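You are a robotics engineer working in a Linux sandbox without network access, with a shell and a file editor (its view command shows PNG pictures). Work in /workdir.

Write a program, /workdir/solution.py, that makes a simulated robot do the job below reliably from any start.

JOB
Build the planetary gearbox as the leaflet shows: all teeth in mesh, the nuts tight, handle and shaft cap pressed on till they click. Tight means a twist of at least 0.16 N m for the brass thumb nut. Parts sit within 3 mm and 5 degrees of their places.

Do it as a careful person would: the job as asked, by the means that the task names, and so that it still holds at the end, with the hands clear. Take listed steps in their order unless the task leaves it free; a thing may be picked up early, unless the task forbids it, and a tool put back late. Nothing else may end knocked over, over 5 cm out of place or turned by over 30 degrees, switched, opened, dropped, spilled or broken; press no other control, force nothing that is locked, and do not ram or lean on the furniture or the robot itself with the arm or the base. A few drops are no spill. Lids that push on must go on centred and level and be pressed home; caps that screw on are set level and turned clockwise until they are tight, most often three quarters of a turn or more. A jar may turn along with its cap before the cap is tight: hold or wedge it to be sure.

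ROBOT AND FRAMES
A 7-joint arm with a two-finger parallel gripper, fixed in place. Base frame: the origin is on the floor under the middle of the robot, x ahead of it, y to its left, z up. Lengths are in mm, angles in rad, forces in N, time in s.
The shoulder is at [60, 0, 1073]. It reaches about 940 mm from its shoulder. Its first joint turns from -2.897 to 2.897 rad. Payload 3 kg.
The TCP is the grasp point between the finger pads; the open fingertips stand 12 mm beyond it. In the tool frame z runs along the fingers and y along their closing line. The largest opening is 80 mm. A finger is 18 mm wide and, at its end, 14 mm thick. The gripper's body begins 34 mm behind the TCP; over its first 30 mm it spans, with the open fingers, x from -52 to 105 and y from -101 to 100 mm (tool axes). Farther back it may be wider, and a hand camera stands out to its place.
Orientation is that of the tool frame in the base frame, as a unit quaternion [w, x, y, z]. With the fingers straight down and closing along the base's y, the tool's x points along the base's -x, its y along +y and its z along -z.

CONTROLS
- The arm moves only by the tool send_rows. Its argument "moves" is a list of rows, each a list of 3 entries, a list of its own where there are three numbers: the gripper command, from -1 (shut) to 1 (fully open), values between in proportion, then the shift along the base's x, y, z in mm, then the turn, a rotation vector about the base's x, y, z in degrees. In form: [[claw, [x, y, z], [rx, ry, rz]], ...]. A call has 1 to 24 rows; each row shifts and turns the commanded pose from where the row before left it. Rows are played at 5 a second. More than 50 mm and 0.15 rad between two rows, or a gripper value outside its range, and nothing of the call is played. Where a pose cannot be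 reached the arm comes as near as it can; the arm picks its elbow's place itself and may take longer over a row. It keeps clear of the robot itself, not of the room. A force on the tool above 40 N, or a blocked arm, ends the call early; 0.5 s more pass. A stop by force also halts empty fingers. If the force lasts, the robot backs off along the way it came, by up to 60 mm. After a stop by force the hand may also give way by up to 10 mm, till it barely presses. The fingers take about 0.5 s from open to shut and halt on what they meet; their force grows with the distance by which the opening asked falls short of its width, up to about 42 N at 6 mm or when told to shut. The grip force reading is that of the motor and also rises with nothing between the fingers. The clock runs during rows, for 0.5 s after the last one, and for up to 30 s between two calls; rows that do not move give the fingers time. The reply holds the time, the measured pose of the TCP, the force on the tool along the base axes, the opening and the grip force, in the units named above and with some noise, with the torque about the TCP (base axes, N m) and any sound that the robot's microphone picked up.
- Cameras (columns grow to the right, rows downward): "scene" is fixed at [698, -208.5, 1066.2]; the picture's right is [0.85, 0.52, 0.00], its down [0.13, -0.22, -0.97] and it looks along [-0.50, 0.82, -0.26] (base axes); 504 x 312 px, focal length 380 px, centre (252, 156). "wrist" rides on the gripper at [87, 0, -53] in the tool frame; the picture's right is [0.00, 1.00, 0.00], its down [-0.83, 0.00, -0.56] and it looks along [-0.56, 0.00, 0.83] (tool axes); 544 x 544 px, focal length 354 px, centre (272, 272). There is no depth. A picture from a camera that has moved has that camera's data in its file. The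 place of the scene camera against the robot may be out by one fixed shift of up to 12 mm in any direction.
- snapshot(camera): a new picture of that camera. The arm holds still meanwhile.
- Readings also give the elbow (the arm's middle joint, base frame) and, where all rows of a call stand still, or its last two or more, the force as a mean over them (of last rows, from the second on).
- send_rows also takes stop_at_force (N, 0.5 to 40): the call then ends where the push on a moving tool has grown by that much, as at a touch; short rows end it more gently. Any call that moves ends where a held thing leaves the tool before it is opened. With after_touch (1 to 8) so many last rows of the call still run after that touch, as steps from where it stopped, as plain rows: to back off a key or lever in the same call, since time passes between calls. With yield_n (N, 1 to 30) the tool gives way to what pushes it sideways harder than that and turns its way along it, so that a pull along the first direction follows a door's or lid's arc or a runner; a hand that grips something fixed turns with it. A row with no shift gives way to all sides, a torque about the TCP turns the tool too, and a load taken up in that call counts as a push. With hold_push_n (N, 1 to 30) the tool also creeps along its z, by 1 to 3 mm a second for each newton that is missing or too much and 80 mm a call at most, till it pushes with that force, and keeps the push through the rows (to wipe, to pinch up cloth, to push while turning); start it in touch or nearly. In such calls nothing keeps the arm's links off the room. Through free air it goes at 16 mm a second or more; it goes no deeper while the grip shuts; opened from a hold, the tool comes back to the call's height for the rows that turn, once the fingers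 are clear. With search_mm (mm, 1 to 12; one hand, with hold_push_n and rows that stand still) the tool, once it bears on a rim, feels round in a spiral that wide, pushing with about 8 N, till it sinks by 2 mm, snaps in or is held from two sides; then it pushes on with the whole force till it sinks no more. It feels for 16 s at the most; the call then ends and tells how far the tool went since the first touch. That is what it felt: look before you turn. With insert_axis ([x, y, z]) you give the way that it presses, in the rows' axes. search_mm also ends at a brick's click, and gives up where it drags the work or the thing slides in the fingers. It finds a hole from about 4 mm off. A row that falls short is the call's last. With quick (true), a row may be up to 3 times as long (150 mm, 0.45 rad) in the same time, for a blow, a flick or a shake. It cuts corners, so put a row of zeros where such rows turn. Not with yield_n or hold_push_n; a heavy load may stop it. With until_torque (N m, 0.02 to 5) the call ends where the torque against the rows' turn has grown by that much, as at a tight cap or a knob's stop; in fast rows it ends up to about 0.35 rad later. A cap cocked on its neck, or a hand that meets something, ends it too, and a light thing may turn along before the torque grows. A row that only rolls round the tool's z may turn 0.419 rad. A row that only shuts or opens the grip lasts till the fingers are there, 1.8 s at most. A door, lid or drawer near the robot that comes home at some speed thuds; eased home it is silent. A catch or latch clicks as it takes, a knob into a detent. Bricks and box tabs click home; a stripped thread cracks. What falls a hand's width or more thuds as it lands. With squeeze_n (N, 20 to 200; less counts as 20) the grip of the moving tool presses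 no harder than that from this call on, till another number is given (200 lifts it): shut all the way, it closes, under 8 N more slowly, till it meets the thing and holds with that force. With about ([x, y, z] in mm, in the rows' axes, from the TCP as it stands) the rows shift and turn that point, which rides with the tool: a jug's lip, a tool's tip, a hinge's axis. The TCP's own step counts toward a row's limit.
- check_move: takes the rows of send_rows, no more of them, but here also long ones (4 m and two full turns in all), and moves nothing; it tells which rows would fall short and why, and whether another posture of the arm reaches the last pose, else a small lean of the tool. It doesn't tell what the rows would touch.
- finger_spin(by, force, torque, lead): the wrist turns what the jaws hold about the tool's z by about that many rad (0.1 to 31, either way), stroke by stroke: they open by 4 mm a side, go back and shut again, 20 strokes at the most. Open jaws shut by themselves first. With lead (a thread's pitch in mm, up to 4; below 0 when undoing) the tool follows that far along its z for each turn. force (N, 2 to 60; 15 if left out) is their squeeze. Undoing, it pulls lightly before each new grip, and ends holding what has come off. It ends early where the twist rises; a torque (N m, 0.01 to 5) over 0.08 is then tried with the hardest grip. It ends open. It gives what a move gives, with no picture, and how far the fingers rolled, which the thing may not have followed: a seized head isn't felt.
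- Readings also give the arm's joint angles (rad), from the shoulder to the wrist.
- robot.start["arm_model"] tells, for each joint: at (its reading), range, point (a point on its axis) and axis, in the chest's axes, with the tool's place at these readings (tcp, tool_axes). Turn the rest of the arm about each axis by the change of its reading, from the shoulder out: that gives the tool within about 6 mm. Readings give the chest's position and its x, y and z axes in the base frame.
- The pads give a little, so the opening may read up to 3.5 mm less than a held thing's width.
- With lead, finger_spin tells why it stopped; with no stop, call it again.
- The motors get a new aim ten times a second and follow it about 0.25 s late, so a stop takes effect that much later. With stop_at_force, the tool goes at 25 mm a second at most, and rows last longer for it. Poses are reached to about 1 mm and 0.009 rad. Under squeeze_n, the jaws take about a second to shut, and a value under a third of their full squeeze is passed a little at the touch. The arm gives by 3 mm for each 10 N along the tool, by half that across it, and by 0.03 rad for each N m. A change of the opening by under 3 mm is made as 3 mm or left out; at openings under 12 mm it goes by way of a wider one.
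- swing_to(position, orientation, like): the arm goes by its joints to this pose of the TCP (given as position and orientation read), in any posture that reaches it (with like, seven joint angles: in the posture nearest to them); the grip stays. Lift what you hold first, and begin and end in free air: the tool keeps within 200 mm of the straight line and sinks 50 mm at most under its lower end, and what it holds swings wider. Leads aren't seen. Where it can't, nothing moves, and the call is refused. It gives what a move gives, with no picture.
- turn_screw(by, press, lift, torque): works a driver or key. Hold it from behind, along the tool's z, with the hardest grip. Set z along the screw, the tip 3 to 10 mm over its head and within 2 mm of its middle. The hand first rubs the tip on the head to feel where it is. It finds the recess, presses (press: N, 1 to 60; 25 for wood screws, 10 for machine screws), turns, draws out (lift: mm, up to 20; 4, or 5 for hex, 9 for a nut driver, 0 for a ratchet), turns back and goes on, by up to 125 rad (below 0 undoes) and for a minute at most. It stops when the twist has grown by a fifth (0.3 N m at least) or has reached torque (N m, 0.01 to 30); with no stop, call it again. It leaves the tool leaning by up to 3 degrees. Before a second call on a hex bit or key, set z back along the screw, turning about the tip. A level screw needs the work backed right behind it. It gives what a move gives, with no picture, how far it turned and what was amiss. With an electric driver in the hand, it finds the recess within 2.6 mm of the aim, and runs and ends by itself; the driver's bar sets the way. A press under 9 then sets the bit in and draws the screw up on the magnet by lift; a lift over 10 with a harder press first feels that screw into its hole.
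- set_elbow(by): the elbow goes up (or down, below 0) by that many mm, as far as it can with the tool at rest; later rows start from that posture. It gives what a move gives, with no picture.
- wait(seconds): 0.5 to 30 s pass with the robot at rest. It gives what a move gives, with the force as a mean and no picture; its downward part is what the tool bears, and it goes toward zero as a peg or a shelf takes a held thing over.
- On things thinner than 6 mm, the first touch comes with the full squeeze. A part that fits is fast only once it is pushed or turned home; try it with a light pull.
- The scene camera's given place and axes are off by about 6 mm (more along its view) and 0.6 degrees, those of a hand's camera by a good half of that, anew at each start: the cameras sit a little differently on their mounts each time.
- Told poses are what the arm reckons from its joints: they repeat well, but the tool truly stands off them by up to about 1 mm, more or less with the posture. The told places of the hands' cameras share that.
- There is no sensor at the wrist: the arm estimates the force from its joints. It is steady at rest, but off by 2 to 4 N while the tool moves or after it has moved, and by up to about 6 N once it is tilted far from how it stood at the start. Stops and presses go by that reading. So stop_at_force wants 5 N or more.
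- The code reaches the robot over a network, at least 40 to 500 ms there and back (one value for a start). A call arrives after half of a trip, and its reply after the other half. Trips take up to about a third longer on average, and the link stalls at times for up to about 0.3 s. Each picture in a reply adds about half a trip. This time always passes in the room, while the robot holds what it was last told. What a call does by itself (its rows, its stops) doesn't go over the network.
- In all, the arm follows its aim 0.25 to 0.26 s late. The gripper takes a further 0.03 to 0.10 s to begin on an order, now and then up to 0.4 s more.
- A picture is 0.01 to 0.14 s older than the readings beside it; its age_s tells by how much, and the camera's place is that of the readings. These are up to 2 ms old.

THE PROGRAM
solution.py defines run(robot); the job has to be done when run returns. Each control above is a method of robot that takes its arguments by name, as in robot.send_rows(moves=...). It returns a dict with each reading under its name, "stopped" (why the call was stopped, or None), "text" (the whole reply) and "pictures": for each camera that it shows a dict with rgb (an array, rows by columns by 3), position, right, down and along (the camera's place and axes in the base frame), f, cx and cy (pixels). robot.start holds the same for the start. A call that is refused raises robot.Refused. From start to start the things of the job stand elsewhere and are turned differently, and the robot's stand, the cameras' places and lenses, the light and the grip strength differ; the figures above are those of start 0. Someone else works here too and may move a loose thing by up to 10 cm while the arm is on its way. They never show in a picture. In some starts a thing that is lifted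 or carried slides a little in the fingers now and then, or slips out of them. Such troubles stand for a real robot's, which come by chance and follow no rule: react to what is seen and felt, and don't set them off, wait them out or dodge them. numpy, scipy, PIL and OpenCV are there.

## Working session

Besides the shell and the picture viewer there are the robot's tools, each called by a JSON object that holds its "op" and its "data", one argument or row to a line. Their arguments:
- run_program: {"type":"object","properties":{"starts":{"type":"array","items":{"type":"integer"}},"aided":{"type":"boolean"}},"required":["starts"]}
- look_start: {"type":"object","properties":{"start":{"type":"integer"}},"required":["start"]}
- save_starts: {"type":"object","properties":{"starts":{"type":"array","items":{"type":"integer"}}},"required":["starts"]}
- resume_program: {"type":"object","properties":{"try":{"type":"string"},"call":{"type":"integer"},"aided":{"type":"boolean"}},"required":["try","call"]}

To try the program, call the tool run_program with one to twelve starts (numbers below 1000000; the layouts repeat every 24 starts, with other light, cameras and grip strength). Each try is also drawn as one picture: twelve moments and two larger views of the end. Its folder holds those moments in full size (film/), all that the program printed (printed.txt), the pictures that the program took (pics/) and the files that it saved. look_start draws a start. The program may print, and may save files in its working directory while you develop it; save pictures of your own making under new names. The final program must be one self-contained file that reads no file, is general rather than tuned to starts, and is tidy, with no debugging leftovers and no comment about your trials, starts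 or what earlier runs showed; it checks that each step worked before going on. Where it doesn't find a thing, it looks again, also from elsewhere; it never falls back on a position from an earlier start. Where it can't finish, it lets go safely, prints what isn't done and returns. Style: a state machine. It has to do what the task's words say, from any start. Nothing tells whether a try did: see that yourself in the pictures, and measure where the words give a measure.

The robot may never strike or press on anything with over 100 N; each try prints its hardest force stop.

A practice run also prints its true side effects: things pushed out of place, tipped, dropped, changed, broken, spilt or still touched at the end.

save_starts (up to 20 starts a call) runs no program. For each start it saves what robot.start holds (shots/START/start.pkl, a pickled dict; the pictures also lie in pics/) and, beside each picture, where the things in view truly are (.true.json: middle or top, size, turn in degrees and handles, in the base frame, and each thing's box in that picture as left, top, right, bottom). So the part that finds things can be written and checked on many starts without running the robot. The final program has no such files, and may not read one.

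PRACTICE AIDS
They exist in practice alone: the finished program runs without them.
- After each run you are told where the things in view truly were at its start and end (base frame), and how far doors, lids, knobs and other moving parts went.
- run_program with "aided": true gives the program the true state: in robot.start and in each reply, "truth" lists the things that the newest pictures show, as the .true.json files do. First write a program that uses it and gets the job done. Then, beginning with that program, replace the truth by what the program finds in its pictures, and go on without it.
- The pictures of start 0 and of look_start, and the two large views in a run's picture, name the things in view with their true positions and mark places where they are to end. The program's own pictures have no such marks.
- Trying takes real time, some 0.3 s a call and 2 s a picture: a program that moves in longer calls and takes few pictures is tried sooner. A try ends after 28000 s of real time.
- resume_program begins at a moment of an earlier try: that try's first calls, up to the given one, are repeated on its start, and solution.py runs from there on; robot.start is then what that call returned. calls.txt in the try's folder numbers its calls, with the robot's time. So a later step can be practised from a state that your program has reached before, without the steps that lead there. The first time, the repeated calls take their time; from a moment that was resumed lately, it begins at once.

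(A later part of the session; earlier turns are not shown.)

{"op": "run_program", "data": {
  "starts": [22,23,120,121,123,125,126,127,130,131]
}}

```text
start 22: the program ran to its end; ended at 1159 s after 628 calls; force stops 0; side effects: none; picture: runs/030_start22/film.png
truly, at the start (base frame, mm): gearbox foot middle [535.0, 583.0, 783.0], turned -143.0 degrees; thrust collar middle [363.0, 645.0, 752.0], turned 105.0 degrees; planet carrier middle [456.0, 735.0, 760.0], turned -48.0 degrees; ring gear middle [309.0, 794.0, 755.0], turned -46.0 degrees; planet bearing middle [192.0, 742.0, 755.0], turned -46.0 degrees; planet gear middle [135.0, 722.0, 760.0], turned -148.0 degrees; planet bearing middle [230.0, 702.0, 755.0], turned -46.0 degrees; planet gear middle [191.0, 625.0, 760.0], turned 47.0 degrees; planet bearing middle [268.0, 662.0, 755.0], turned -46.0 degrees; planet gear middle [241.0, 564.0, 760.0], turned -33.0 degrees; sun gear middle [675.0, 496.0, 773.0], turned -29.0 degrees; gearbox bridge middle [758.0, 350.0, 758.0], turned -48.0 degrees; spacer sleeve middle [550.0, 354.0, 755.0], turned -125.0 degrees; spacer sleeve middle [575.0, 227.0, 755.0], turned 112.0 degrees; spacer sleeve middle [609.0, 418.0, 755.0], turned -167.0 degrees; gearbox crank middle [709.0, 190.0, 760.0], turned -40.0 degrees
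truly, at the end (base frame, mm): gearbox foot middle [535.0, 582.0, 783.0], turned -143.0 degrees; ring gear middle [540.0, 574.0, 773.0], turned -143.0 degrees; planet gear middle [570.0, 585.0, 778.0], turned 173.0 degrees; sun gear middle [534.0, 582.0, 790.0], turned -26.0 degrees; gearbox bridge middle [542.0, 598.0, 798.0], turned -23.0 degrees; gearbox crank middle [709.0, 190.0, 760.0], turned -40.0 degrees; brass thumb nut middle [619.0, 198.0, 754.0], turned 14.0 degrees; brass thumb nut middle [571.0, 306.0, 754.0], turned -164.0 degrees; brass thumb nut middle [653.0, 253.0, 754.0], turned 100.0 degrees; crank handle middle [643.0, 389.0, 757.0], turned 151.0 degrees; shaft cap middle [567.0, 264.0, 754.0], turned -149.0 degrees; gear bridge board middle [669.0, 331.0, 749.0], turned -48.0 degrees
Stopped: nut: it cannot be held in a way that fits
Not fitted: nut, nut, nut, crank, cap, handle.

start 23: the program ran to its end; ended at 1432 s after 829 calls; force stops 0; side effects: none; picture: runs/030_start23/film.png
truly, at the start (base frame, mm): gearbox foot middle [382.0, 567.0, 783.0], turned -62.0 degrees; planet carrier middle [238.0, 681.0, 760.0], turned 35.0 degrees; ring gear middle [168.0, 800.0, 755.0], turned -45.0 degrees; planet gear middle [-34.0, 771.0, 752.0], turned 150.0 degrees; planet gear middle [62.0, 642.0, 760.0], turned -45.0 degrees; planet gear middle [142.0, 532.0, 760.0], turned -167.0 degrees; sun gear middle [566.0, 491.0, 773.0], turned -93.0 degrees; gearbox bridge middle [616.0, 362.0, 758.0], turned -45.0 degrees; spacer sleeve middle [472.0, 252.0, 755.0], turned 91.0 degrees; spacer sleeve middle [505.0, 312.0, 755.0], turned -49.0 degrees; spacer sleeve middle [527.0, 167.0, 755.0], turned -59.0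 degrees; gearbox crank middle [545.0, 252.0, 760.0], turned -45.0 degrees; brass thumb nut middle [343.0, 319.0, 754.0], turned -73.0 degrees; brass thumb nut middle [398.0, 261.0, 754.0], turned 14.0 degrees; brass thumb nut middle [457.0, 320.0, 754.0], turned 75.0 degrees; crank handle middle [479.0, 399.0, 757.0], turned -138.0 degrees
truly, at the end (base frame, mm): gearbox foot middle [382.0, 567.0, 783.0], turned -62.0 degrees; planet carrier middle [388.0, 564.0, 772.0], turned 62.0 degrees; ring gear middle [391.0, 572.0, 773.0], turned -62.0 degrees; planet gear middle [414.0, 551.0, 778.0], turned 91.0 degrees; planet gear middle [380.0, 603.0, 778.0], turned -87.0 degrees; planet gear middle [351.0, 547.0, 778.0], turned 153.0 degrees; sun gear middle [382.0, 567.0, 790.0], turned -39.0 degrees; gearbox bridge middle [399.0, 576.0, 798.0], turned -62.0 degrees; spacer sleeve middle [447.0, 601.0, 787.0], turned 61.0 degrees; spacer sleeve middle [319.0, 606.0, 787.0], turned -12.0 degrees; gearbox crank middle [382.0, 567.0, 816.0], turned -97.0 degrees; brass thumb nut middle [448.0, 601.0, 808.0], turned -13.0 degrees; brass thumb nut middle [379.0, 493.0, 808.0], turned 97.0 degrees; brass thumb nut middle [320.0, 606.0, 808.0], turned 155.0 degrees; crank handle middle [377.0, 528.0, 826.0], turned 29.0 degrees; shaft cap middle [382.0, 567.0, 824.0], turned -35.0 degrees
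All parts of the gearbox are fitted.

start 120: the program ran to its end; ended at 1275 s after 666 calls; force stops 0; side effects: none; picture: runs/030_start120/film.png
truly, at the start (base frame, mm): gearbox foot middle [340.0, 584.0, 783.0], turned -47.0 degrees; thrust collar middle [166.0, 706.0, 752.0], turned 135.0 degrees; planet carrier middle [249.0, 755.0, 760.0], turned -18.0 degrees; ring gear middle [111.0, 844.0, 755.0], turned -43.0 degrees; planet bearing middle [-4.0, 785.0, 755.0], turned -43.0 degrees; planet gear middle [-84.0, 781.0, 756.0], turned -99.0 degrees; planet bearing middle [36.0, 747.0, 755.0], turned -43.0 degrees; planet gear middle [23.0, 661.0, 760.0], turned 8.0 degrees; planet bearing middle [76.0, 710.0, 755.0], turned -43.0 degrees; planet gear middle [73.0, 593.0, 760.0], turned 55.0 degrees; sun gear middle [497.0, 483.0, 773.0], turned -101.0 degrees; gearbox bridge middle [581.0, 397.0, 758.0], turned -45.0 degrees; spacer sleeve middle [374.0, 325.0, 755.0], turned -79.0 degrees; spacer sleeve middle [382.0, 375.0, 755.0], turned 143.0 degrees; spacer sleeve middle [473.0, 374.0, 755.0], turned -48.0 degrees; gearbox crank middle [509.0, 287.0, 760.0], turned -45.0 degrees
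truly, at the end (base frame, mm): gearbox foot middle [340.0, 584.0, 783.0], turned -47.0 degrees; planet carrier middle [335.0, 580.0, 772.0], turned -53.0 degrees; ring gear middle [343.0, 575.0, 773.0], turned -167.0 degrees; planet gear middle [374.0, 570.0, 778.0], turned -170.0 degrees; planet gear middle [312.0, 563.0, 778.0], turned -22.0 degrees; planet gear middle [336.0, 620.0, 778.0], turned 39.0 degrees; sun gear middle [340.0, 584.0, 790.0], turned -72.0 degrees; gearbox bridge middle [354.0, 597.0, 798.0], turned -47.0 degrees; spacer sleeve middle [270.0, 606.0, 787.0], turned -53.0 degrees; spacer sleeve middle [395.0, 634.0, 787.0], turned 154.0 degrees; spacer sleeve middle [357.0, 511.0, 787.0], turned -29.0 degrees; gearbox crank middle [340.0, 584.0, 816.0], turned 45.0 degrees; brass thumb nut middle [270.0, 606.0, 808.0], turned -121.0 degrees; brass thumb nut middle [357.0, 512.0, 808.0], turned -135.0 degrees; brass thumb nut middle [395.0, 634.0, 808.0], turned -173.0 degrees; crank handle middle [369.0, 612.0, 826.0], turned 31.0 degrees
All parts of the gearbox are fitted.

start 121: the program ran to its end; ended at 1335 s after 748 calls; force stops 0; side effects: none; picture: runs/030_start121/film.png
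truly, at the start (base frame, mm): gearbox foot middle [412.0, 503.0, 783.0], turned 132.0 degrees; thrust collar middle [234.0, 615.0, 752.0], turned -61.0 degrees; planet carrier middle [300.0, 723.0, 766.0], turned 140.0 degrees; ring gear middle [183.0, 781.0, 755.0], turned -40.0 degrees; planet gear middle [14.0, 666.0, 760.0], turned -46.0 degrees; planet bearing middle [114.0, 680.0, 755.0], turned -40.0 degrees; planet gear middle [91.0, 615.0, 760.0], turned -40.0 degrees; planet bearing middle [156.0, 645.0, 755.0], turned -40.0 degrees; planet gear middle [170.0, 508.0, 760.0], turned 8.0 degrees; sun gear middle [596.0, 467.0, 773.0], turned -92.0 degrees; gearbox bridge middle [661.0, 333.0, 758.0], turned -45.0 degrees; spacer sleeve middle [515.0, 433.0, 755.0], turned -32.0 degrees; spacer sleeve middle [444.0, 341.0, 755.0], turned -45.0 degrees; spacer sleeve middle [476.0, 296.0, 755.0], turned -17.0 degrees; gearbox crank middle [589.0, 224.0, 760.0], turned -45.0 degrees; brass thumb nut middle [398.0, 288.0, 754.0], turned -172.0 degrees
truly, at the end (base frame, mm): gearbox foot middle [410.0, 503.0, 783.0], turned 131.0 degrees; planet carrier middle [414.0, 509.0, 772.0], turned 139.0 degrees; ring gear middle [419.0, 500.0, 773.0], turned -109.0 degrees; planet gear middle [421.0, 470.0, 778.0], turned -50.0 degrees; planet gear middle [433.0, 530.0, 778.0], turned -78.0 degrees; planet gear middle [375.0, 510.0, 778.0], turned -49.0 degrees; sun gear middle [410.0, 503.0, 790.0], turned -78.0 degrees; gearbox bridge middle [406.0, 521.0, 798.0], turned 11.0 degrees; spacer sleeve middle [479.0, 479.0, 787.0], turned -73.0 degrees; spacer sleeve middle [355.0, 455.0, 787.0], turned -57.0 degrees; gearbox crank middle [410.0, 502.0, 816.0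], turned 102.0 degrees; brass thumb nut middle [480.0, 479.0, 808.0], turned -126.0 degrees; brass thumb nut middle [354.0, 455.0, 808.0], turned 36.0 degrees; brass thumb nut middle [395.0, 576.0, 808.0], turned -179.0 degrees; crank handle middle [401.0, 542.0, 826.0], turned 27.0 degrees; shaft cap middle [410.0, 503.0, 824.0], turned 44.0 degrees
All parts of the gearbox are fitted.

start 123: the program ran to its end; ended at 1190 s after 653 calls; force stops 0; side effects: none; picture: runs/030_start123/film.png
truly, at the start (base frame, mm): gearbox foot middle [491.0, 598.0, 783.0], turned 53.0 degrees; thrust collar middle [248.0, 583.0, 752.0], turned 166.0 degrees; planet carrier middle [369.0, 705.0, 760.0], turned 122.0 degrees; ring gear middle [256.0, 843.0, 755.0], turned 145.0 degrees; planet gear middle [91.0, 747.0, 760.0], turned -19.0 degrees; planet bearing middle [197.0, 741.0, 755.0], turned -45.0 degrees; planet gear middle [168.0, 677.0, 760.0], turned -45.0 degrees; planet bearing middle [236.0, 702.0, 755.0], turned -45.0 degrees; planet gear middle [221.0, 624.0, 760.0], turned -45.0 degrees; sun gear middle [675.0, 543.0, 773.0], turned 140.0 degrees; gearbox bridge middle [731.0, 402.0, 758.0], turned -41.0 degrees; spacer sleeve middle [552.0, 335.0, 755.0], turned -135.0 degrees; spacer sleeve middle [592.0, 459.0, 755.0], turned 74.0 degrees; spacer sleeve middle [497.0, 394.0, 755.0], turned 125.0 degrees; gearbox crank middle [668.0, 287.0, 760.0], turned -41.0 degrees; brass thumb nut middle [493.0, 309.0, 754.0], turned -149.0 degrees
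truly, at the end (base frame, mm): gearbox foot middle [492.0, 598.0, 783.0], turned 53.0 degrees; planet carrier middle [494.0, 605.0, 772.0], turned 166.0 degrees; ring gear middle [484.0, 603.0, 773.0], turned 53.0 degrees; planet gear middle [457.0, 587.0, 778.0], turned -40.0 degrees; planet gear middle [518.0, 572.0, 778.0], turned -10.0 degrees; planet gear middle [500.0, 632.0, 778.0], turned -38.0 degrees; sun gear middle [492.0, 597.0, 790.0], turned 146.0 degrees; gearbox bridge middle [477.0, 609.0, 798.0], turned 53.0 degrees; spacer sleeve middle [560.0, 626.0, 787.0], turned -111.0 degrees; spacer sleeve middle [433.0, 642.0, 787.0], turned 91.0 degrees; spacer sleeve middle [483.0, 524.0, 787.0], turned 128.0 degrees; gearbox crank middle [491.0, 597.0, 816.0], turned 23.0 degrees; brass thumb nut middle [560.0, 627.0, 808.0], turned -71.0 degrees; brass thumb nut middle [433.0, 642.0, 808.0], turned -44.0 degrees; brass thumb nut middle [483.0, 524.0, 808.0], turned 87.0 degrees; crank handle middle [528.0, 613.0, 826.0], turned -14.0 degrees
All parts of the gearbox are fitted.

start 125: the program ran to its end; ended at 667 s after 301 calls; force stops 0; side effects: none; picture: runs/030_start125/film.png
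truly, at the start (base frame, mm): gearbox foot middle [399.0, 561.0, 783.0], turned 144.0 degrees; thrust collar middle [210.0, 695.0, 752.0], turned -39.0 degrees; planet carrier middle [280.0, 732.0, 766.0], turned 135.0 degrees; ring gear middle [168.0, 800.0, 755.0], turned -45.0 degrees; planet bearing middle [52.0, 745.0, 755.0], turned -45.0 degrees; planet gear middle [-23.0, 759.0, 752.0], turned 148.0 degrees; planet bearing middle [91.0, 706.0, 755.0], turned -45.0 degrees; planet gear middle [62.0, 642.0, 760.0], turned -45.0 degrees; planet bearing middle [130.0, 667.0, 755.0], turned -45.0 degrees; planet gear middle [96.0, 581.0, 760.0], turned 87.0 degrees; sun gear middle [576.0, 486.0, 773.0], turned 151.0 degrees; gearbox bridge middle [616.0, 362.0, 758.0], turned -45.0 degrees; spacer sleeve middle [436.0, 416.0, 755.0], turned 137.0 degrees; spacer sleeve middle [474.0, 208.0, 755.0], turned -87.0 degrees; spacer sleeve middle [512.0, 400.0, 755.0], turned 77.0 degrees; gearbox crank middle [545.0, 252.0, 760.0], turned -45.0 degrees
truly, at the end (base frame, mm): gearbox foot middle [399.0, 561.0, 783.0], turned 144.0 degrees; thrust collar middle [399.0, 561.0, 756.0], turned -85.0 degrees; planet carrier middle [210.0, 558.0, 758.0], turned 88.0 degrees; ring gear middle [168.0, 800.0, 755.0], turned -45.0 degrees; planet bearing middle [52.0, 745.0, 755.0], turned -45.0 degrees; planet gear middle [-23.0, 759.0, 752.0], turned 148.0 degrees; planet bearing middle [187.0, 588.0, 776.0], turned -128.0 degrees; planet gear middle [62.0, 642.0, 760.0], turned -45.0 degrees; planet bearing middle [237.0, 558.0, 751.0], turned -89.0 degrees; planet gear middle [96.0, 581.0, 760.0], turned 87.0 degrees; sun gear middle [576.0, 486.0, 773.0], turned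 151.0 degrees; gearbox bridge middle [616.0, 362.0, 758.0], turned -45.0 degrees; spacer sleeve middle [436.0, 416.0, 755.0], turned 137.0 degrees; spacer sleeve middle [474.0, 208.0, 755.0], turned -87.0 degrees; spacer sleeve middle [512.0, 400.0, 755.0], turned 77.0 degrees; gearbox crank middle [545.0, 252.0, 760.0], turned -45.0 degrees
Stopped: bearing: the carrier does not stay where it is put
Not fitted: bearing, bearing, ring, planet, planet, planet, sun, sleeve, sleeve, sleeve, bridge, nut, nut, nut, crank, cap, handle.

start 126: the program ran to its end; ended at 991 s after 554 calls; force stops 0; side effects: none; picture: runs/030_start126/film.png
truly, at the start (base frame, mm): gearbox foot middle [366.0, 479.0, 783.0], turned -45.0 degrees; thrust collar middle [194.0, 537.0, 752.0], turned -116.0 degrees; planet carrier middle [243.0, 617.0, 760.0], turned 161.0 degrees; ring gear middle [142.0, 763.0, 755.0], turned 37.0 degrees; planet bearing middle [52.0, 674.0, 755.0], turned -45.0 degrees; planet gear middle [-11.0, 715.0, 752.0], turned 173.0 degrees; planet bearing middle [91.0, 635.0, 755.0], turned -45.0 degrees; planet gear middle [1.0, 585.0, 760.0], turned 119.0 degrees; planet bearing middle [129.0, 596.0, 755.0], turned -45.0 degrees; planet gear middle [102.0, 498.0, 760.0], turned 141.0 degrees; sun gear middle [526.0, 385.0, 773.0], turned 24.0 degrees; gearbox bridge middle [616.0, 291.0, 758.0], turned -45.0 degrees; spacer sleeve middle [420.0, 273.0, 755.0], turned -29.0 degrees; spacer sleeve middle [447.0, 355.0, 755.0], turned 116.0 degrees; spacer sleeve middle [434.0, 313.0, 755.0], turned 120.0 degrees; gearbox crank middle [544.0, 181.0, 760.0], turned -45.0 degrees
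truly, at the end (base frame, mm): gearbox foot middle [365.0, 480.0, 783.0], turned -45.0 degrees; ring gear middle [372.0, 486.0, 773.0], turned -45.0 degrees; planet gear middle [400.0, 471.0, 778.0], turned 29.0 degrees; planet gear middle [340.0, 455.0, 778.0], turned 119.0 degrees; sun gear middle [365.0, 480.0, 790.0], turned 16.0 degrees; gearbox bridge middle [378.0, 493.0, 798.0], turned -45.0 degrees; spacer sleeve middle [417.0, 532.0, 787.0], turned -9.0 degrees; spacer sleeve middle [384.0, 408.0, 787.0], turned 158.0 degrees; spacer sleeve middle [294.0, 498.0, 787.0], turned 125.0 degrees; gearbox crank middle [544.0, 181.0, 760.0], turned -45.0 degrees; brass thumb nut middle [390.0, 301.0, 754.0], turned 1.0 degrees; brass thumb nut middle [418.0, 532.0, 808.0], turned 46.0 degrees; brass thumb nut middle [294.0, 499.0, 808.0], turned 72.0 degrees; crank handle middle [490.0, 144.0, 760.0], turned -45.0 degrees; shaft cap middle [500.0, 255.0, 754.0], turned 108.0 degrees; gear bridge board middle [529.0, 267.0, 749.0], turned -45.0 degrees
Stopped: no nut was found
Not fitted: nut, crank, cap, handle.

start 127: the program ran to its end; ended at 1460 s after 702 calls; force stops 0; side effects: none; picture: runs/030_start127/film.png
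truly, at the start (base frame, mm): gearbox foot middle [418.0, 595.0, 783.0], turned -39.0 degrees; thrust collar middle [225.0, 663.0, 752.0], turned -176.0 degrees; planet carrier middle [281.0, 753.0, 760.0], turned -69.0 degrees; ring gear middle [162.0, 842.0, 755.0], turned -37.0 degrees; planet bearing middle [55.0, 772.0, 755.0], turned -37.0 degrees; planet gear middle [-8.0, 771.0, 757.0], turned 72.0 degrees; planet bearing middle [98.0, 738.0, 755.0], turned -37.0 degrees; planet gear middle [79.0, 671.0, 760.0], turned -37.0 degrees; planet bearing middle [142.0, 705.0, 755.0], turned -37.0 degrees; planet gear middle [139.0, 626.0, 760.0], turned -37.0 degrees; sun gear middle [576.0, 547.0, 773.0], turned -177.0 degrees; gearbox bridge middle [652.0, 397.0, 758.0], turned -45.0 degrees; spacer sleeve middle [411.0, 357.0, 755.0], turned -53.0 degrees; spacer sleeve middle [488.0, 464.0, 755.0], turned 118.0 degrees; spacer sleeve middle [520.0, 354.0, 755.0], turned -45.0 degrees; gearbox crank middle [596.0, 307.0, 760.0], turned 140.0 degrees
truly, at the end (base frame, mm): gearbox foot middle [418.0, 595.0, 783.0], turned -39.0 degrees; planet carrier middle [414.0, 589.0, 772.0], turned -41.0 degrees; ring gear middle [422.0, 586.0, 773.0], turned -159.0 degrees; planet gear middle [454.0, 588.0, 778.0], turned 67.0 degrees; planet gear middle [395.0, 568.0, 778.0], turned -52.0 degrees; planet gear middle [407.0, 629.0, 778.0], turned -51.0 degrees; sun gear middle [418.0, 595.0, 790.0], turned 167.0 degrees; gearbox bridge middle [430.0, 610.0, 798.0], turned -39.0 degrees; spacer sleeve middle [464.0, 652.0, 787.0], turned -31.0 degrees; spacer sleeve middle [445.0, 526.0, 787.0], turned 94.0 degrees; spacer sleeve middle [345.0, 606.0, 787.0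], turned -4.0 degrees; gearbox crank middle [418.0, 595.0, 816.0], turned -73.0 degrees; brass thumb nut middle [445.0, 526.0, 808.0], turned -69.0 degrees; brass thumb nut middle [345.0, 606.0, 808.0], turned -6.0 degrees; brass thumb nut middle [465.0, 652.0, 808.0], turned -51.0 degrees; crank handle middle [430.0, 557.0, 826.0], turned 90.0 degrees
All parts of the gearbox are fitted.

start 130: the program ran to its end; ended at 1177 s after 664 calls; force stops 1, the hardest at 40 N; side effects: none; picture: runs/030_start130/film.png
truly, at the start (base frame, mm): gearbox foot middle [343.0, 598.0, 783.0], turned -48.0 degrees; thrust collar middle [104.0, 597.0, 752.0], turned -81.0 degrees; planet carrier middle [268.0, 780.0, 760.0], turned -116.0 degrees; ring gear middle [141.0, 850.0, 755.0], turned -47.0 degrees; planet bearing middle [23.0, 798.0, 755.0], turned -47.0 degrees; planet gear middle [-61.0, 791.0, 757.0], turned 166.0 degrees; planet bearing middle [61.0, 758.0, 755.0], turned -47.0 degrees; planet gear middle [75.0, 644.0, 760.0], turned 125.0 degrees; planet bearing middle [99.0, 718.0, 755.0], turned -47.0 degrees; planet gear middle [169.0, 718.0, 760.0], turned -72.0 degrees; sun gear middle [438.0, 494.0, 773.0], turned 61.0 degrees; gearbox bridge middle [581.0, 397.0, 758.0], turned -45.0 degrees; spacer sleeve middle [384.0, 419.0, 755.0], turned -45.0 degrees; spacer sleeve middle [352.0, 403.0, 755.0], turned -51.0 degrees; spacer sleeve middle [485.0, 214.0, 755.0], turned -3.0 degrees; gearbox crank middle [459.0, 315.0, 760.0], turned 147.0 degrees
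truly, at the end (base frame, mm): gearbox foot middle [343.0, 598.0, 783.0], turned -47.0 degrees; planet carrier middle [341.0, 606.0, 772.0], turned -162.0 degrees; ring gear middle [350.0, 605.0, 773.0], turned -47.0 degrees; planet gear middle [378.0, 591.0, 778.0], turned 164.0 degrees; planet gear middle [319.0, 571.0, 778.0], turned 106.0 degrees; planet gear middle [331.0, 633.0, 778.0], turned -74.0 degrees; sun gear middle [343.0, 598.0, 790.0], turned 99.0 degrees; gearbox bridge middle [357.0, 611.0, 798.0], turned -47.0 degrees; spacer sleeve middle [360.0, 526.0, 787.0], turned -77.0 degrees; spacer sleeve middle [273.0, 620.0, 787.0], turned -38.0 degrees; spacer sleeve middle [398.0, 648.0, 787.0], turned 28.0 degrees; gearbox crank middle [343.0, 599.0, 816.0], turned -79.0 degrees; brass thumb nut middle [397.0, 648.0, 808.0], turned 108.0 degrees; brass thumb nut middle [272.0, 620.0, 808.0], turned 42.0 degrees; brass thumb nut middle [359.0, 526.0, 808.0], turned -100.0 degrees; crank handle middle [351.0, 559.0, 826.0], turned 83.0 degrees
All parts of the gearbox are fitted.

start 131: the program ran to its end; ended at 1078 s after 661 calls; force stops 0; side effects: none; picture: runs/030_start131/film.png
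truly, at the start (base frame, mm): gearbox foot middle [402.0, 586.0, 783.0], turned -57.0 degrees; thrust collar middle [207.0, 665.0, 752.0], turned -137.0 degrees; planet carrier middle [292.0, 719.0, 760.0], turned 150.0 degrees; ring gear middle [211.0, 842.0, 755.0], turned -46.0 degrees; planet bearing middle [93.0, 788.0, 755.0], turned -46.0 degrees; planet gear middle [10.0, 774.0, 758.0], turned -159.0 degrees; planet bearing middle [132.0, 749.0, 755.0], turned -46.0 degrees; planet gear middle [122.0, 671.0, 760.0], turned 19.0 degrees; planet bearing middle [170.0, 709.0, 755.0], turned -46.0 degrees; planet gear middle [173.0, 602.0, 760.0], turned 43.0 degrees; sun gear middle [563.0, 522.0, 773.0], turned 135.0 degrees; gearbox bridge middle [652.0, 397.0, 758.0], turned -45.0 degrees; spacer sleeve middle [520.0, 406.0, 755.0], turned 26.0 degrees; spacer sleeve middle [518.0, 470.0, 755.0], turned -30.0 degrees; spacer sleeve middle [486.0, 440.0, 755.0], turned 156.0 degrees; gearbox crank middle [559.0, 316.0, 760.0], turned -35.0 degrees
truly, at the end (base frame, mm): gearbox foot middle [403.0, 586.0, 783.0], turned -57.0 degrees; planet carrier middle [403.0, 593.0, 772.0], turned 177.0 degrees; ring gear middle [411.0, 590.0, 773.0], turned -57.0 degrees; planet gear middle [433.0, 566.0, 778.0], turned -179.0 degrees; planet gear middle [370.0, 569.0, 778.0], turned 2.0 degrees; planet gear middle [405.0, 622.0, 778.0], turned 30.0 degrees; sun gear middle [402.0, 585.0, 790.0], turned 157.0 degrees; gearbox bridge middle [418.0, 596.0, 798.0], turned -57.0 degrees; spacer sleeve middle [465.0, 626.0, 787.0], turned 44.0 degrees; spacer sleeve middle [337.0, 619.0, 787.0], turned -6.0 degrees; spacer sleeve middle [406.0, 512.0, 787.0],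 turned -157.0 degrees; gearbox crank middle [402.0, 585.0, 816.0], turned 40.0 degrees; brass thumb nut middle [465.0, 626.0, 808.0], turned 30.0 degrees; brass thumb nut middle [337.0, 619.0, 808.0], turned 43.0 degrees; brass thumb nut middle [406.0, 512.0, 808.0], turned 64.0 degrees; crank handle middle [433.0, 611.0, 826.0], turned 6.0 degrees
All parts of the gearbox are fitted.
```

```bash
cd /workdir; cat dev/lg.py; for r in 22 125 126; do echo "#### $r"; python dev/lg.py 030_start$r | tail -45 | cut -c1-260; done
```

```text
"""lg.py RUN [from_call to_call] : compact log. Without a range: one line per part attempt."""
import sys,re
L=open(f'/workdir/runs/{sys.argv[1]}/log.txt').read().split('\n')
if len(sys.argv)==2:
    out='';last=None
    for l in L:
        if l.startswith('====='):
            w=l.split()
            if w[1]=='choose' or last is None: out+=f'\n{w[-1]:>4} t{float(w[3]):.0f} {w[2]}:'
            else: out+=' '+w[1][:5]
            last=w[1]
        elif l.startswith('SETBACK'): out+=' <'+l[8:30]+'>'
        elif l.startswith('DROPPED'): out+=' !DROP'
        elif 'thud' in l: out+=' (thud)'
        elif 'out of reach' in l: out+=' (reach)'
    print(out)
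else:
    a,b=int(sys.argv[2]),int(sys.argv[3]); on=False; full='-v' in sys.argv
    for l in L:
        if l.startswith('====='): on=a<=int(l.split()[-1])<b
        if not on or l.startswith('   miss'): continue
        if l.startswith('send_rows'):
            if not full and 'hold_push' not in l and re.search(r'q7 \S+ *(mean force.*)?$',l): continue
            l=re.sub(r"'insert_axis': \[.*?\]|'yield_n': 2, |mean force: \[.*?\]|send_rows | T\[.*?\]",'',l)
        print(re.sub(r' +',' ',re.sub(r'(\.\d\d)\d+',r'\1',l.replace('np.float64','')))[:230])
#### 22

   0 t0 None: surve
  34 t43 collar: appro take carry align lower relea retre check
  52 t97 carrier: appro take carry align lower relea retre check
  69 t122 bearing: appro take carry align align start press retre check
 106 t184 bearing: appro take carry align align start press retre check
 147 t251 bearing: steer <the carrier does not s>
 156 t263 bearing: appro take carry align align start back_ <it does not go onto it> carry set_d <it cannot be held in a>
 188 t320 bearing: steer <the carrier does not s>
 196 t331 bearing: appro take carry align align start press retre check
 236 t393 ring: steer <the carrier does not s>
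 245 t405 ring: appro take carry align lower relea retre check
 262 t434 planet: appro take carry align align lower relea retre check
 286 t468 planet: appro take carry align align lower relea retre check
 306 t503 planet: appro take carry align align lower relea retre check
 329 t543 sun: appro take carry align lower relea retre check
 349 t575 sleeve: appro take carry align lower relea retre check
 367 t614 sleeve: appro take carry align <its seat keeps moving> align <its seat keeps moving> align lower relea retre check
 389 t648 sleeve: appro take carry align lower relea retre check
 413 t681 bridge: appro take carry align lower relea retre check
 431 t705 nut: appro take carry set_d <it cannot be held in a>
 444 t738 nut: appro take carry set_d <it cannot be held in a>
 457 t770 nut: appro take carry set_d <it cannot be held in a>
 470 t803 nut: appro take carry set_d <it cannot be held in a>
 483 t835 nut: appro take carry set_d <it cannot be held in a>
 496 t865 nut: appro take carry set_d <it cannot be held in a>
 509 t895 nut: appro take carry set_d <it cannot be held in a>
 522 t928 nut: appro take carry set_d <it cannot be held in a>
 535 t958 nut: appro take carry set_d <it cannot be held in a>
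 548 t988 nut: appro take carry set_d <it cannot be held in a>
 561 t1018 nut: appro take carry set_d <it cannot be held in a>
 574 t1048 nut: appro take carry set_d <it cannot be held in a>
 587 t1078 nut: appro take carry set_d <it cannot be held in a>
 600 t1103 nut: appro take carry set_d <it cannot be held in a>
 613 t1127 nut: appro take carry set_d <it cannot be held in a> withd repor
#### 125

   0 t0 None: surve
  34 t54 collar: appro take carry align lower relea retre check
  53 t108 carrier: appro take carry align lower back_ <it does not go onto it> align set_d <it cannot be held in a> searc <it cannot be found>
 111 t203 carrier: appro take carry align lower relea retre check
 128 t235 bearing: appro take carry align align start press retre check
 168 t309 bearing: appro take carry align align start press searc <it cannot be found>
 202 t375 bearing: appro take carry align align start back_ <it does not go onto it> carry set_d <it cannot be held in a>
 234 t441 bearing: steer <the carrier does not s>
 240 t451 bearing: steer <the carrier does not s>
 246 t472 bearing: steer <the carrier does not s>
 252 t493 bearing: steer <the carrier does not s>
 258 t513 bearing: steer <the carrier does not s>
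 264 t535 bearing: steer <the carrier does not s>
 270 t556 bearing: steer <the carrier does not s>
 276 t576 bearing: steer <the carrier does not s>
 282 t596 bearing: steer <the carrier does not s>
 288 t616 bearing: steer <the carrier does not s>
 294 t636 bearing: steer <the carrier does not s>
 300 t656 bearing: steer <the carrier does not s> withd repor
#### 126

   0 t0 None: surve
  34 t48 collar: appro take carry align lower relea retre check
  52 t104 carrier: appro take carry align lower relea retre check
  69 t134 bearing: appro take carry align set_d <it cannot be held in a>
  84 t168 bearing: appro take carry align align start press retre check
 125 t239 bearing: steer <the carrier does not s>
 135 t252 bearing: appro <it keeps moving>
 137 t260 bearing: appro take carry align align start press retre check
 175 t323 bearing: appro take carry align align start press retre check
 212 t388 ring: steer <the carrier does not s>
 221 t399 ring: appro take carry align lower relea retre check
 238 t431 planet: appro take carry align align lower relea retre check
 258 t464 planet: appro <it keeps moving>
 260 t468 planet: appro <it keeps moving>
 262 t471 planet: appro take carry align align lower relea retre check
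 284 t502 planet: appro take carry align align lower relea retre check
 304 t537 sun: appro take carry align lower relea retre check
 321 t566 sleeve: appro take carry align lower relea retre check
 340 t602 sleeve: appro take carry align lower relea retre check
 358 t632 sleeve: appro take carry align lower relea retre check
 376 t661 bridge: appro take carry align lower relea retre check
 393 t686 nut: appro take carry align align lower spin tight retre check
 444 t794 nut: appro take carry align align lower spin tight retre check
 492 t899 nut: searc <it cannot be found> (reach) (reach) (reach) (reach) (reach) (reach) (reach) (reach) withd repor
```

```bash
cd /workdir && python dev/lg.py 030_start22 431 457 -v | cut -c1-220; python dev/lg.py 030_start22 413 431 | grep -i "box\|seat"; echo; echo "#### 126"; grep -n "seen nut\|DETECT nut" runs/030_start126/log.txt | cut -c1-200
```

```text
===== choose nut 704.8 call 431
PLAN nut 13 ((80.2), array([555.04, 34.79, 763.48, -6.52, -0.1 , 0.02]))
PLAN nut 13 ((80.1), array([649.98, 31.07, 763.35, -6.69, 0.05, 0.04]))
PLAN nut 13 ((80.7), array([644.05, 22.89, 763.76, -33.99, 0.03, -0.04]))
===== approach nut 704.8 call 431
{} t722.2 p[616.5, 333.2, 812.1] F[1.5, -0.3, 2.4] gap57.7 q7 1.39 
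VIEW 98
RESIGHT [-0.07 0.61 0.05 0.06 0.02 -0. ] 0.68 [0.71]
{} t725.3 p[616.7, 333.5, 812.0] F[-1.5, -2.4, 1.4] gap36.9 q7 0.17 
{} t726.2 p[617.0, 335.8, 795.0] F[-1.0, -1.8, 2.8] gap36.9 q7 0.18 
{'stop_at_force': 8} t728.2 p[616.4, 335.8, 768.7] F[0.1, -1.1, 1.2] gap36.9 q7 0.17 
VIEW 99
DOWN [-0.27 0.63 -0.12 -0.07 0.37 -0. ] 0.58 [616.55 335.96 747.73]
{'stop_at_force': 8} t729.5 p[617.0, 336.2, 763.1] F[0.8, -0.5, 1.5] gap36.9 q7 0.18 
===== take nut 729.5 call 438
{} t730.5 p[617.0, 336.1, 763.2] F[0.8, -0.7, 1.6] gap22.6 q7 0.18 
{} t731.9 p[617.2, 336.4, 776.9] F[0.6, -0.8, 0.5] gap22.6 q7 0.18 
===== carry nut 731.9 call 440
===== set_down nut 731.9 call 440
SETBACK it cannot be held in a way that fits
{} t733.8 p[618.8, 218.8, 774.9] F[-1.2, -1.9, 0.8] gap22.6 q7 0.05 
{'stop_at_force': 6} t736.0 p[620.3, 220.8, 763.0] F[0.5, -1.6, 0.9] gap22.6 q7 0.05 stopped in row 7: the force on the tool changed by as much as was asked; the commanded pose now lies on the row's line, as far along as
{} t736.8 p[620.4, 220.8, 763.0] F[0.6, -1.6, 1.2] gap36.7 q7 0.05 
{} t738.4 p[619.8, 221.2, 808.3] F[-0.1, -1.6, 1.0] gap36.7 q7 0.04 
===== choose nut 738.4 call 444
PLAN nut 13 ((80.2), array([555.04, 34.79, 763.48, -6.52, -0.1 , 0.02]))
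PLAN nut 13 ((81.1), array([644.05, 22.89, 763.76, 56.01, 0.03, -0.04]))
PLAN nut 13 ((80.0), array([600.67, 21.55, 762.47, -0.11, 0. , 0. ]))
===== approach nut 738.4 call 444
{} t755.4 p[619.0, 221.4, 810.3] F[0.6, -1.2, 0.3] gap57.7 q7 -1.17 
VIEW 100
RESIGHT [ 1.07 -0.09 0.07 -0.15 0.01 -0. ] 0.71 [0.77]
{} t758.4 p[619.2, 220.5, 810.7] F[0.5, 0.1, 0.4] gap36.7 q7 0.05 
{} t759.2 p[619.2, 220.8, 794.3] F[-0.2, -1.9, 0.9] gap36.7 q7 0.05 
{'stop_at_force': 8} t761.1 p[620.4, 221.3, 767.4] F[1.7, -2.0, 2.3] gap36.7 q7 0.07 
VIEW 101
DOWN [ 1.16 -0.52 0.71 -0.34 0.38 0. ] 0.60 [619.94 220. 747.68]
{'stop_at_force': 8} t762.3 p[619.7, 219.2, 763.8] F[0.4, -0.1, 0.9] gap36.7 q7 0.06 
===== take nut 762.3 call 451
{} t763.2 p[619.3, 220.0, 763.7] F[1.1, 0.6, -0.8] gap22.6 q7 0.07 
{} t764.6 p[620.5, 219.7, 777.2] F[1.6, -2.5, -0.7] gap22.6 q7 0.06 
===== carry nut 764.6 call 453
===== set_down nut 764.6 call 453
SETBACK it cannot be held in a way that fits
{} t765.9 p[617.9, 209.5, 774.8] F[0.8, -2.5, 1.0] gap22.6 q7 0.06 
{'stop_at_force': 6} t768.0 p[618.6, 207.5, 763.8] F[-1.2, -2.3, 2.1] gap22.6 q7 0.05 stopped in row 7: the force on the tool changed by as much as was asked; the commanded pose now lies on the row's line, as far along a
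{} t768.8 p[618.5, 207.5, 763.8] F[-1.2, -2.5, 1.6] gap36.7 q7 0.05 
{} t770.4 p[618.2, 207.4, 809.3] F[0.5, -1.5, 0.6] gap36.7 q7 0.05 
BOX [ 0.08 -0.29 0.2 0.01 -0.02 -0.19 0. 0. 0. ] [0.69 0. 0.43 0.58 0.66 0.7 ] angle 59.8 tip [0. 0. 0.]
BOX [ 0.3 0.07 0. -0. -0.01 0. 0. 0. 0. ] [0.73 0. 0.4 0.01 0. 0.03] angle 59.8 tip [0. 0. 0.]
ON SEAT [ 0.18 -0.18 0.64 -0.03 0.08 0.02] 0.71

#### 126
79:  seen nut [454.9  178.23 754.77] 0.6833686924998943 (array([453.63, 178.54, 748.02]), 0, True)
80:  seen nut [414.9  216.23 754.77] 0.6261912660347987 (array([414.79, 217.46, 748.04]), 0, True)
81:  seen nut [-195.1   554.23  754.77] 0.12819262125287378 (array([-212.36,  539.51,  764.32]), 90, True)
82:  seen nut [388.9  298.23 754.77] 0.2864232860414241 (array([389.49, 304.93, 750.31]), 90, True)
83:  seen nut [-139.1   608.23  754.77] 0.0 False
84:  seen nut [-151.1   596.23  754.77] 0.0 False
85:  seen nut [-195.1   478.23  754.77] 0.18517436641824336 (array([-204.17,  470.39,  757.61]), 90, True)
86:  seen nut [-165.1   580.23  754.77] 0.0 False
87:  seen nut [-113.1   566.23  754.77] 0.0 False
88:DETECT nut [(array([453.63, 178.54, 748.02]), 0), (array([414.79, 217.46, 748.04]), 0)]
1371:  seen nut [430.53 549.37 779.09] 0.6614697784416523 (array([424.8 , 533.76, 790.88]), 60, np.False_)
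1372:  seen nut [-237.47  513.37  747.09] 0.31017149130238947 (array([-241.78,  519.58,  746.04]), 126, np.False_)
1373:  seen nut [388.53 299.37 747.09] 0.2674718327277631 (array([389.13, 306.01, 749.02]), 90, True)
1374:  seen nut [-173.47  553.37  779.09] 0.15726907448822253 (array([-181.51,  562.  ,  776.66]), 90, True)
1375:  seen nut [-131.47  597.37  779.09] 0.2798441773113567 (array([-142.03,  599.29,  775.3 ]), 118, True)
1376:  seen nut [-159.47  595.37  747.09] 0.0 False
1377:  seen nut [-217.47  887.37  747.09] 0.25929126992727636 (array([-216.27,  890.6 ,  740.24]), 0, True)
1378:DETECT nut []
1442:  seen nut [430.55 549.34 779.09] 0.5687714267640315 (array([416.39, 532.16, 798.83]), 7, np.False_)
1443:  seen nut [388.55 297.34 759.09] 0.463351407309903 (array([386.44, 307.33, 750.41]), 57, np.False_)
1444:  seen nut [-295.45  423.34  779.09] 0.166291732550922 (array([-305.23,  430.52,  771.85]), 90, True)
1445:  seen nut [-169.45  869.34  779.09] 0.3316018036970542 (array([-174.33,  882.42,  765.34]), 0, True)
1446:  seen nut [-197.45  525.34  779.09] 0.21650198894331718 (array([-196.54,  519.43,  772.2 ]), 49, True)
1447:  seen nut [-237.45  509.34  747.09] 0.23081107254696484 (array([-231.41,  507.98,  743.15]), 47, True)
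1448:  seen nut [-295.45  451.34  747.09] 0.29677419315332887 (array([-277.25,  455.79,  744.87]), 51, True)
1449:DETECT nut []
```

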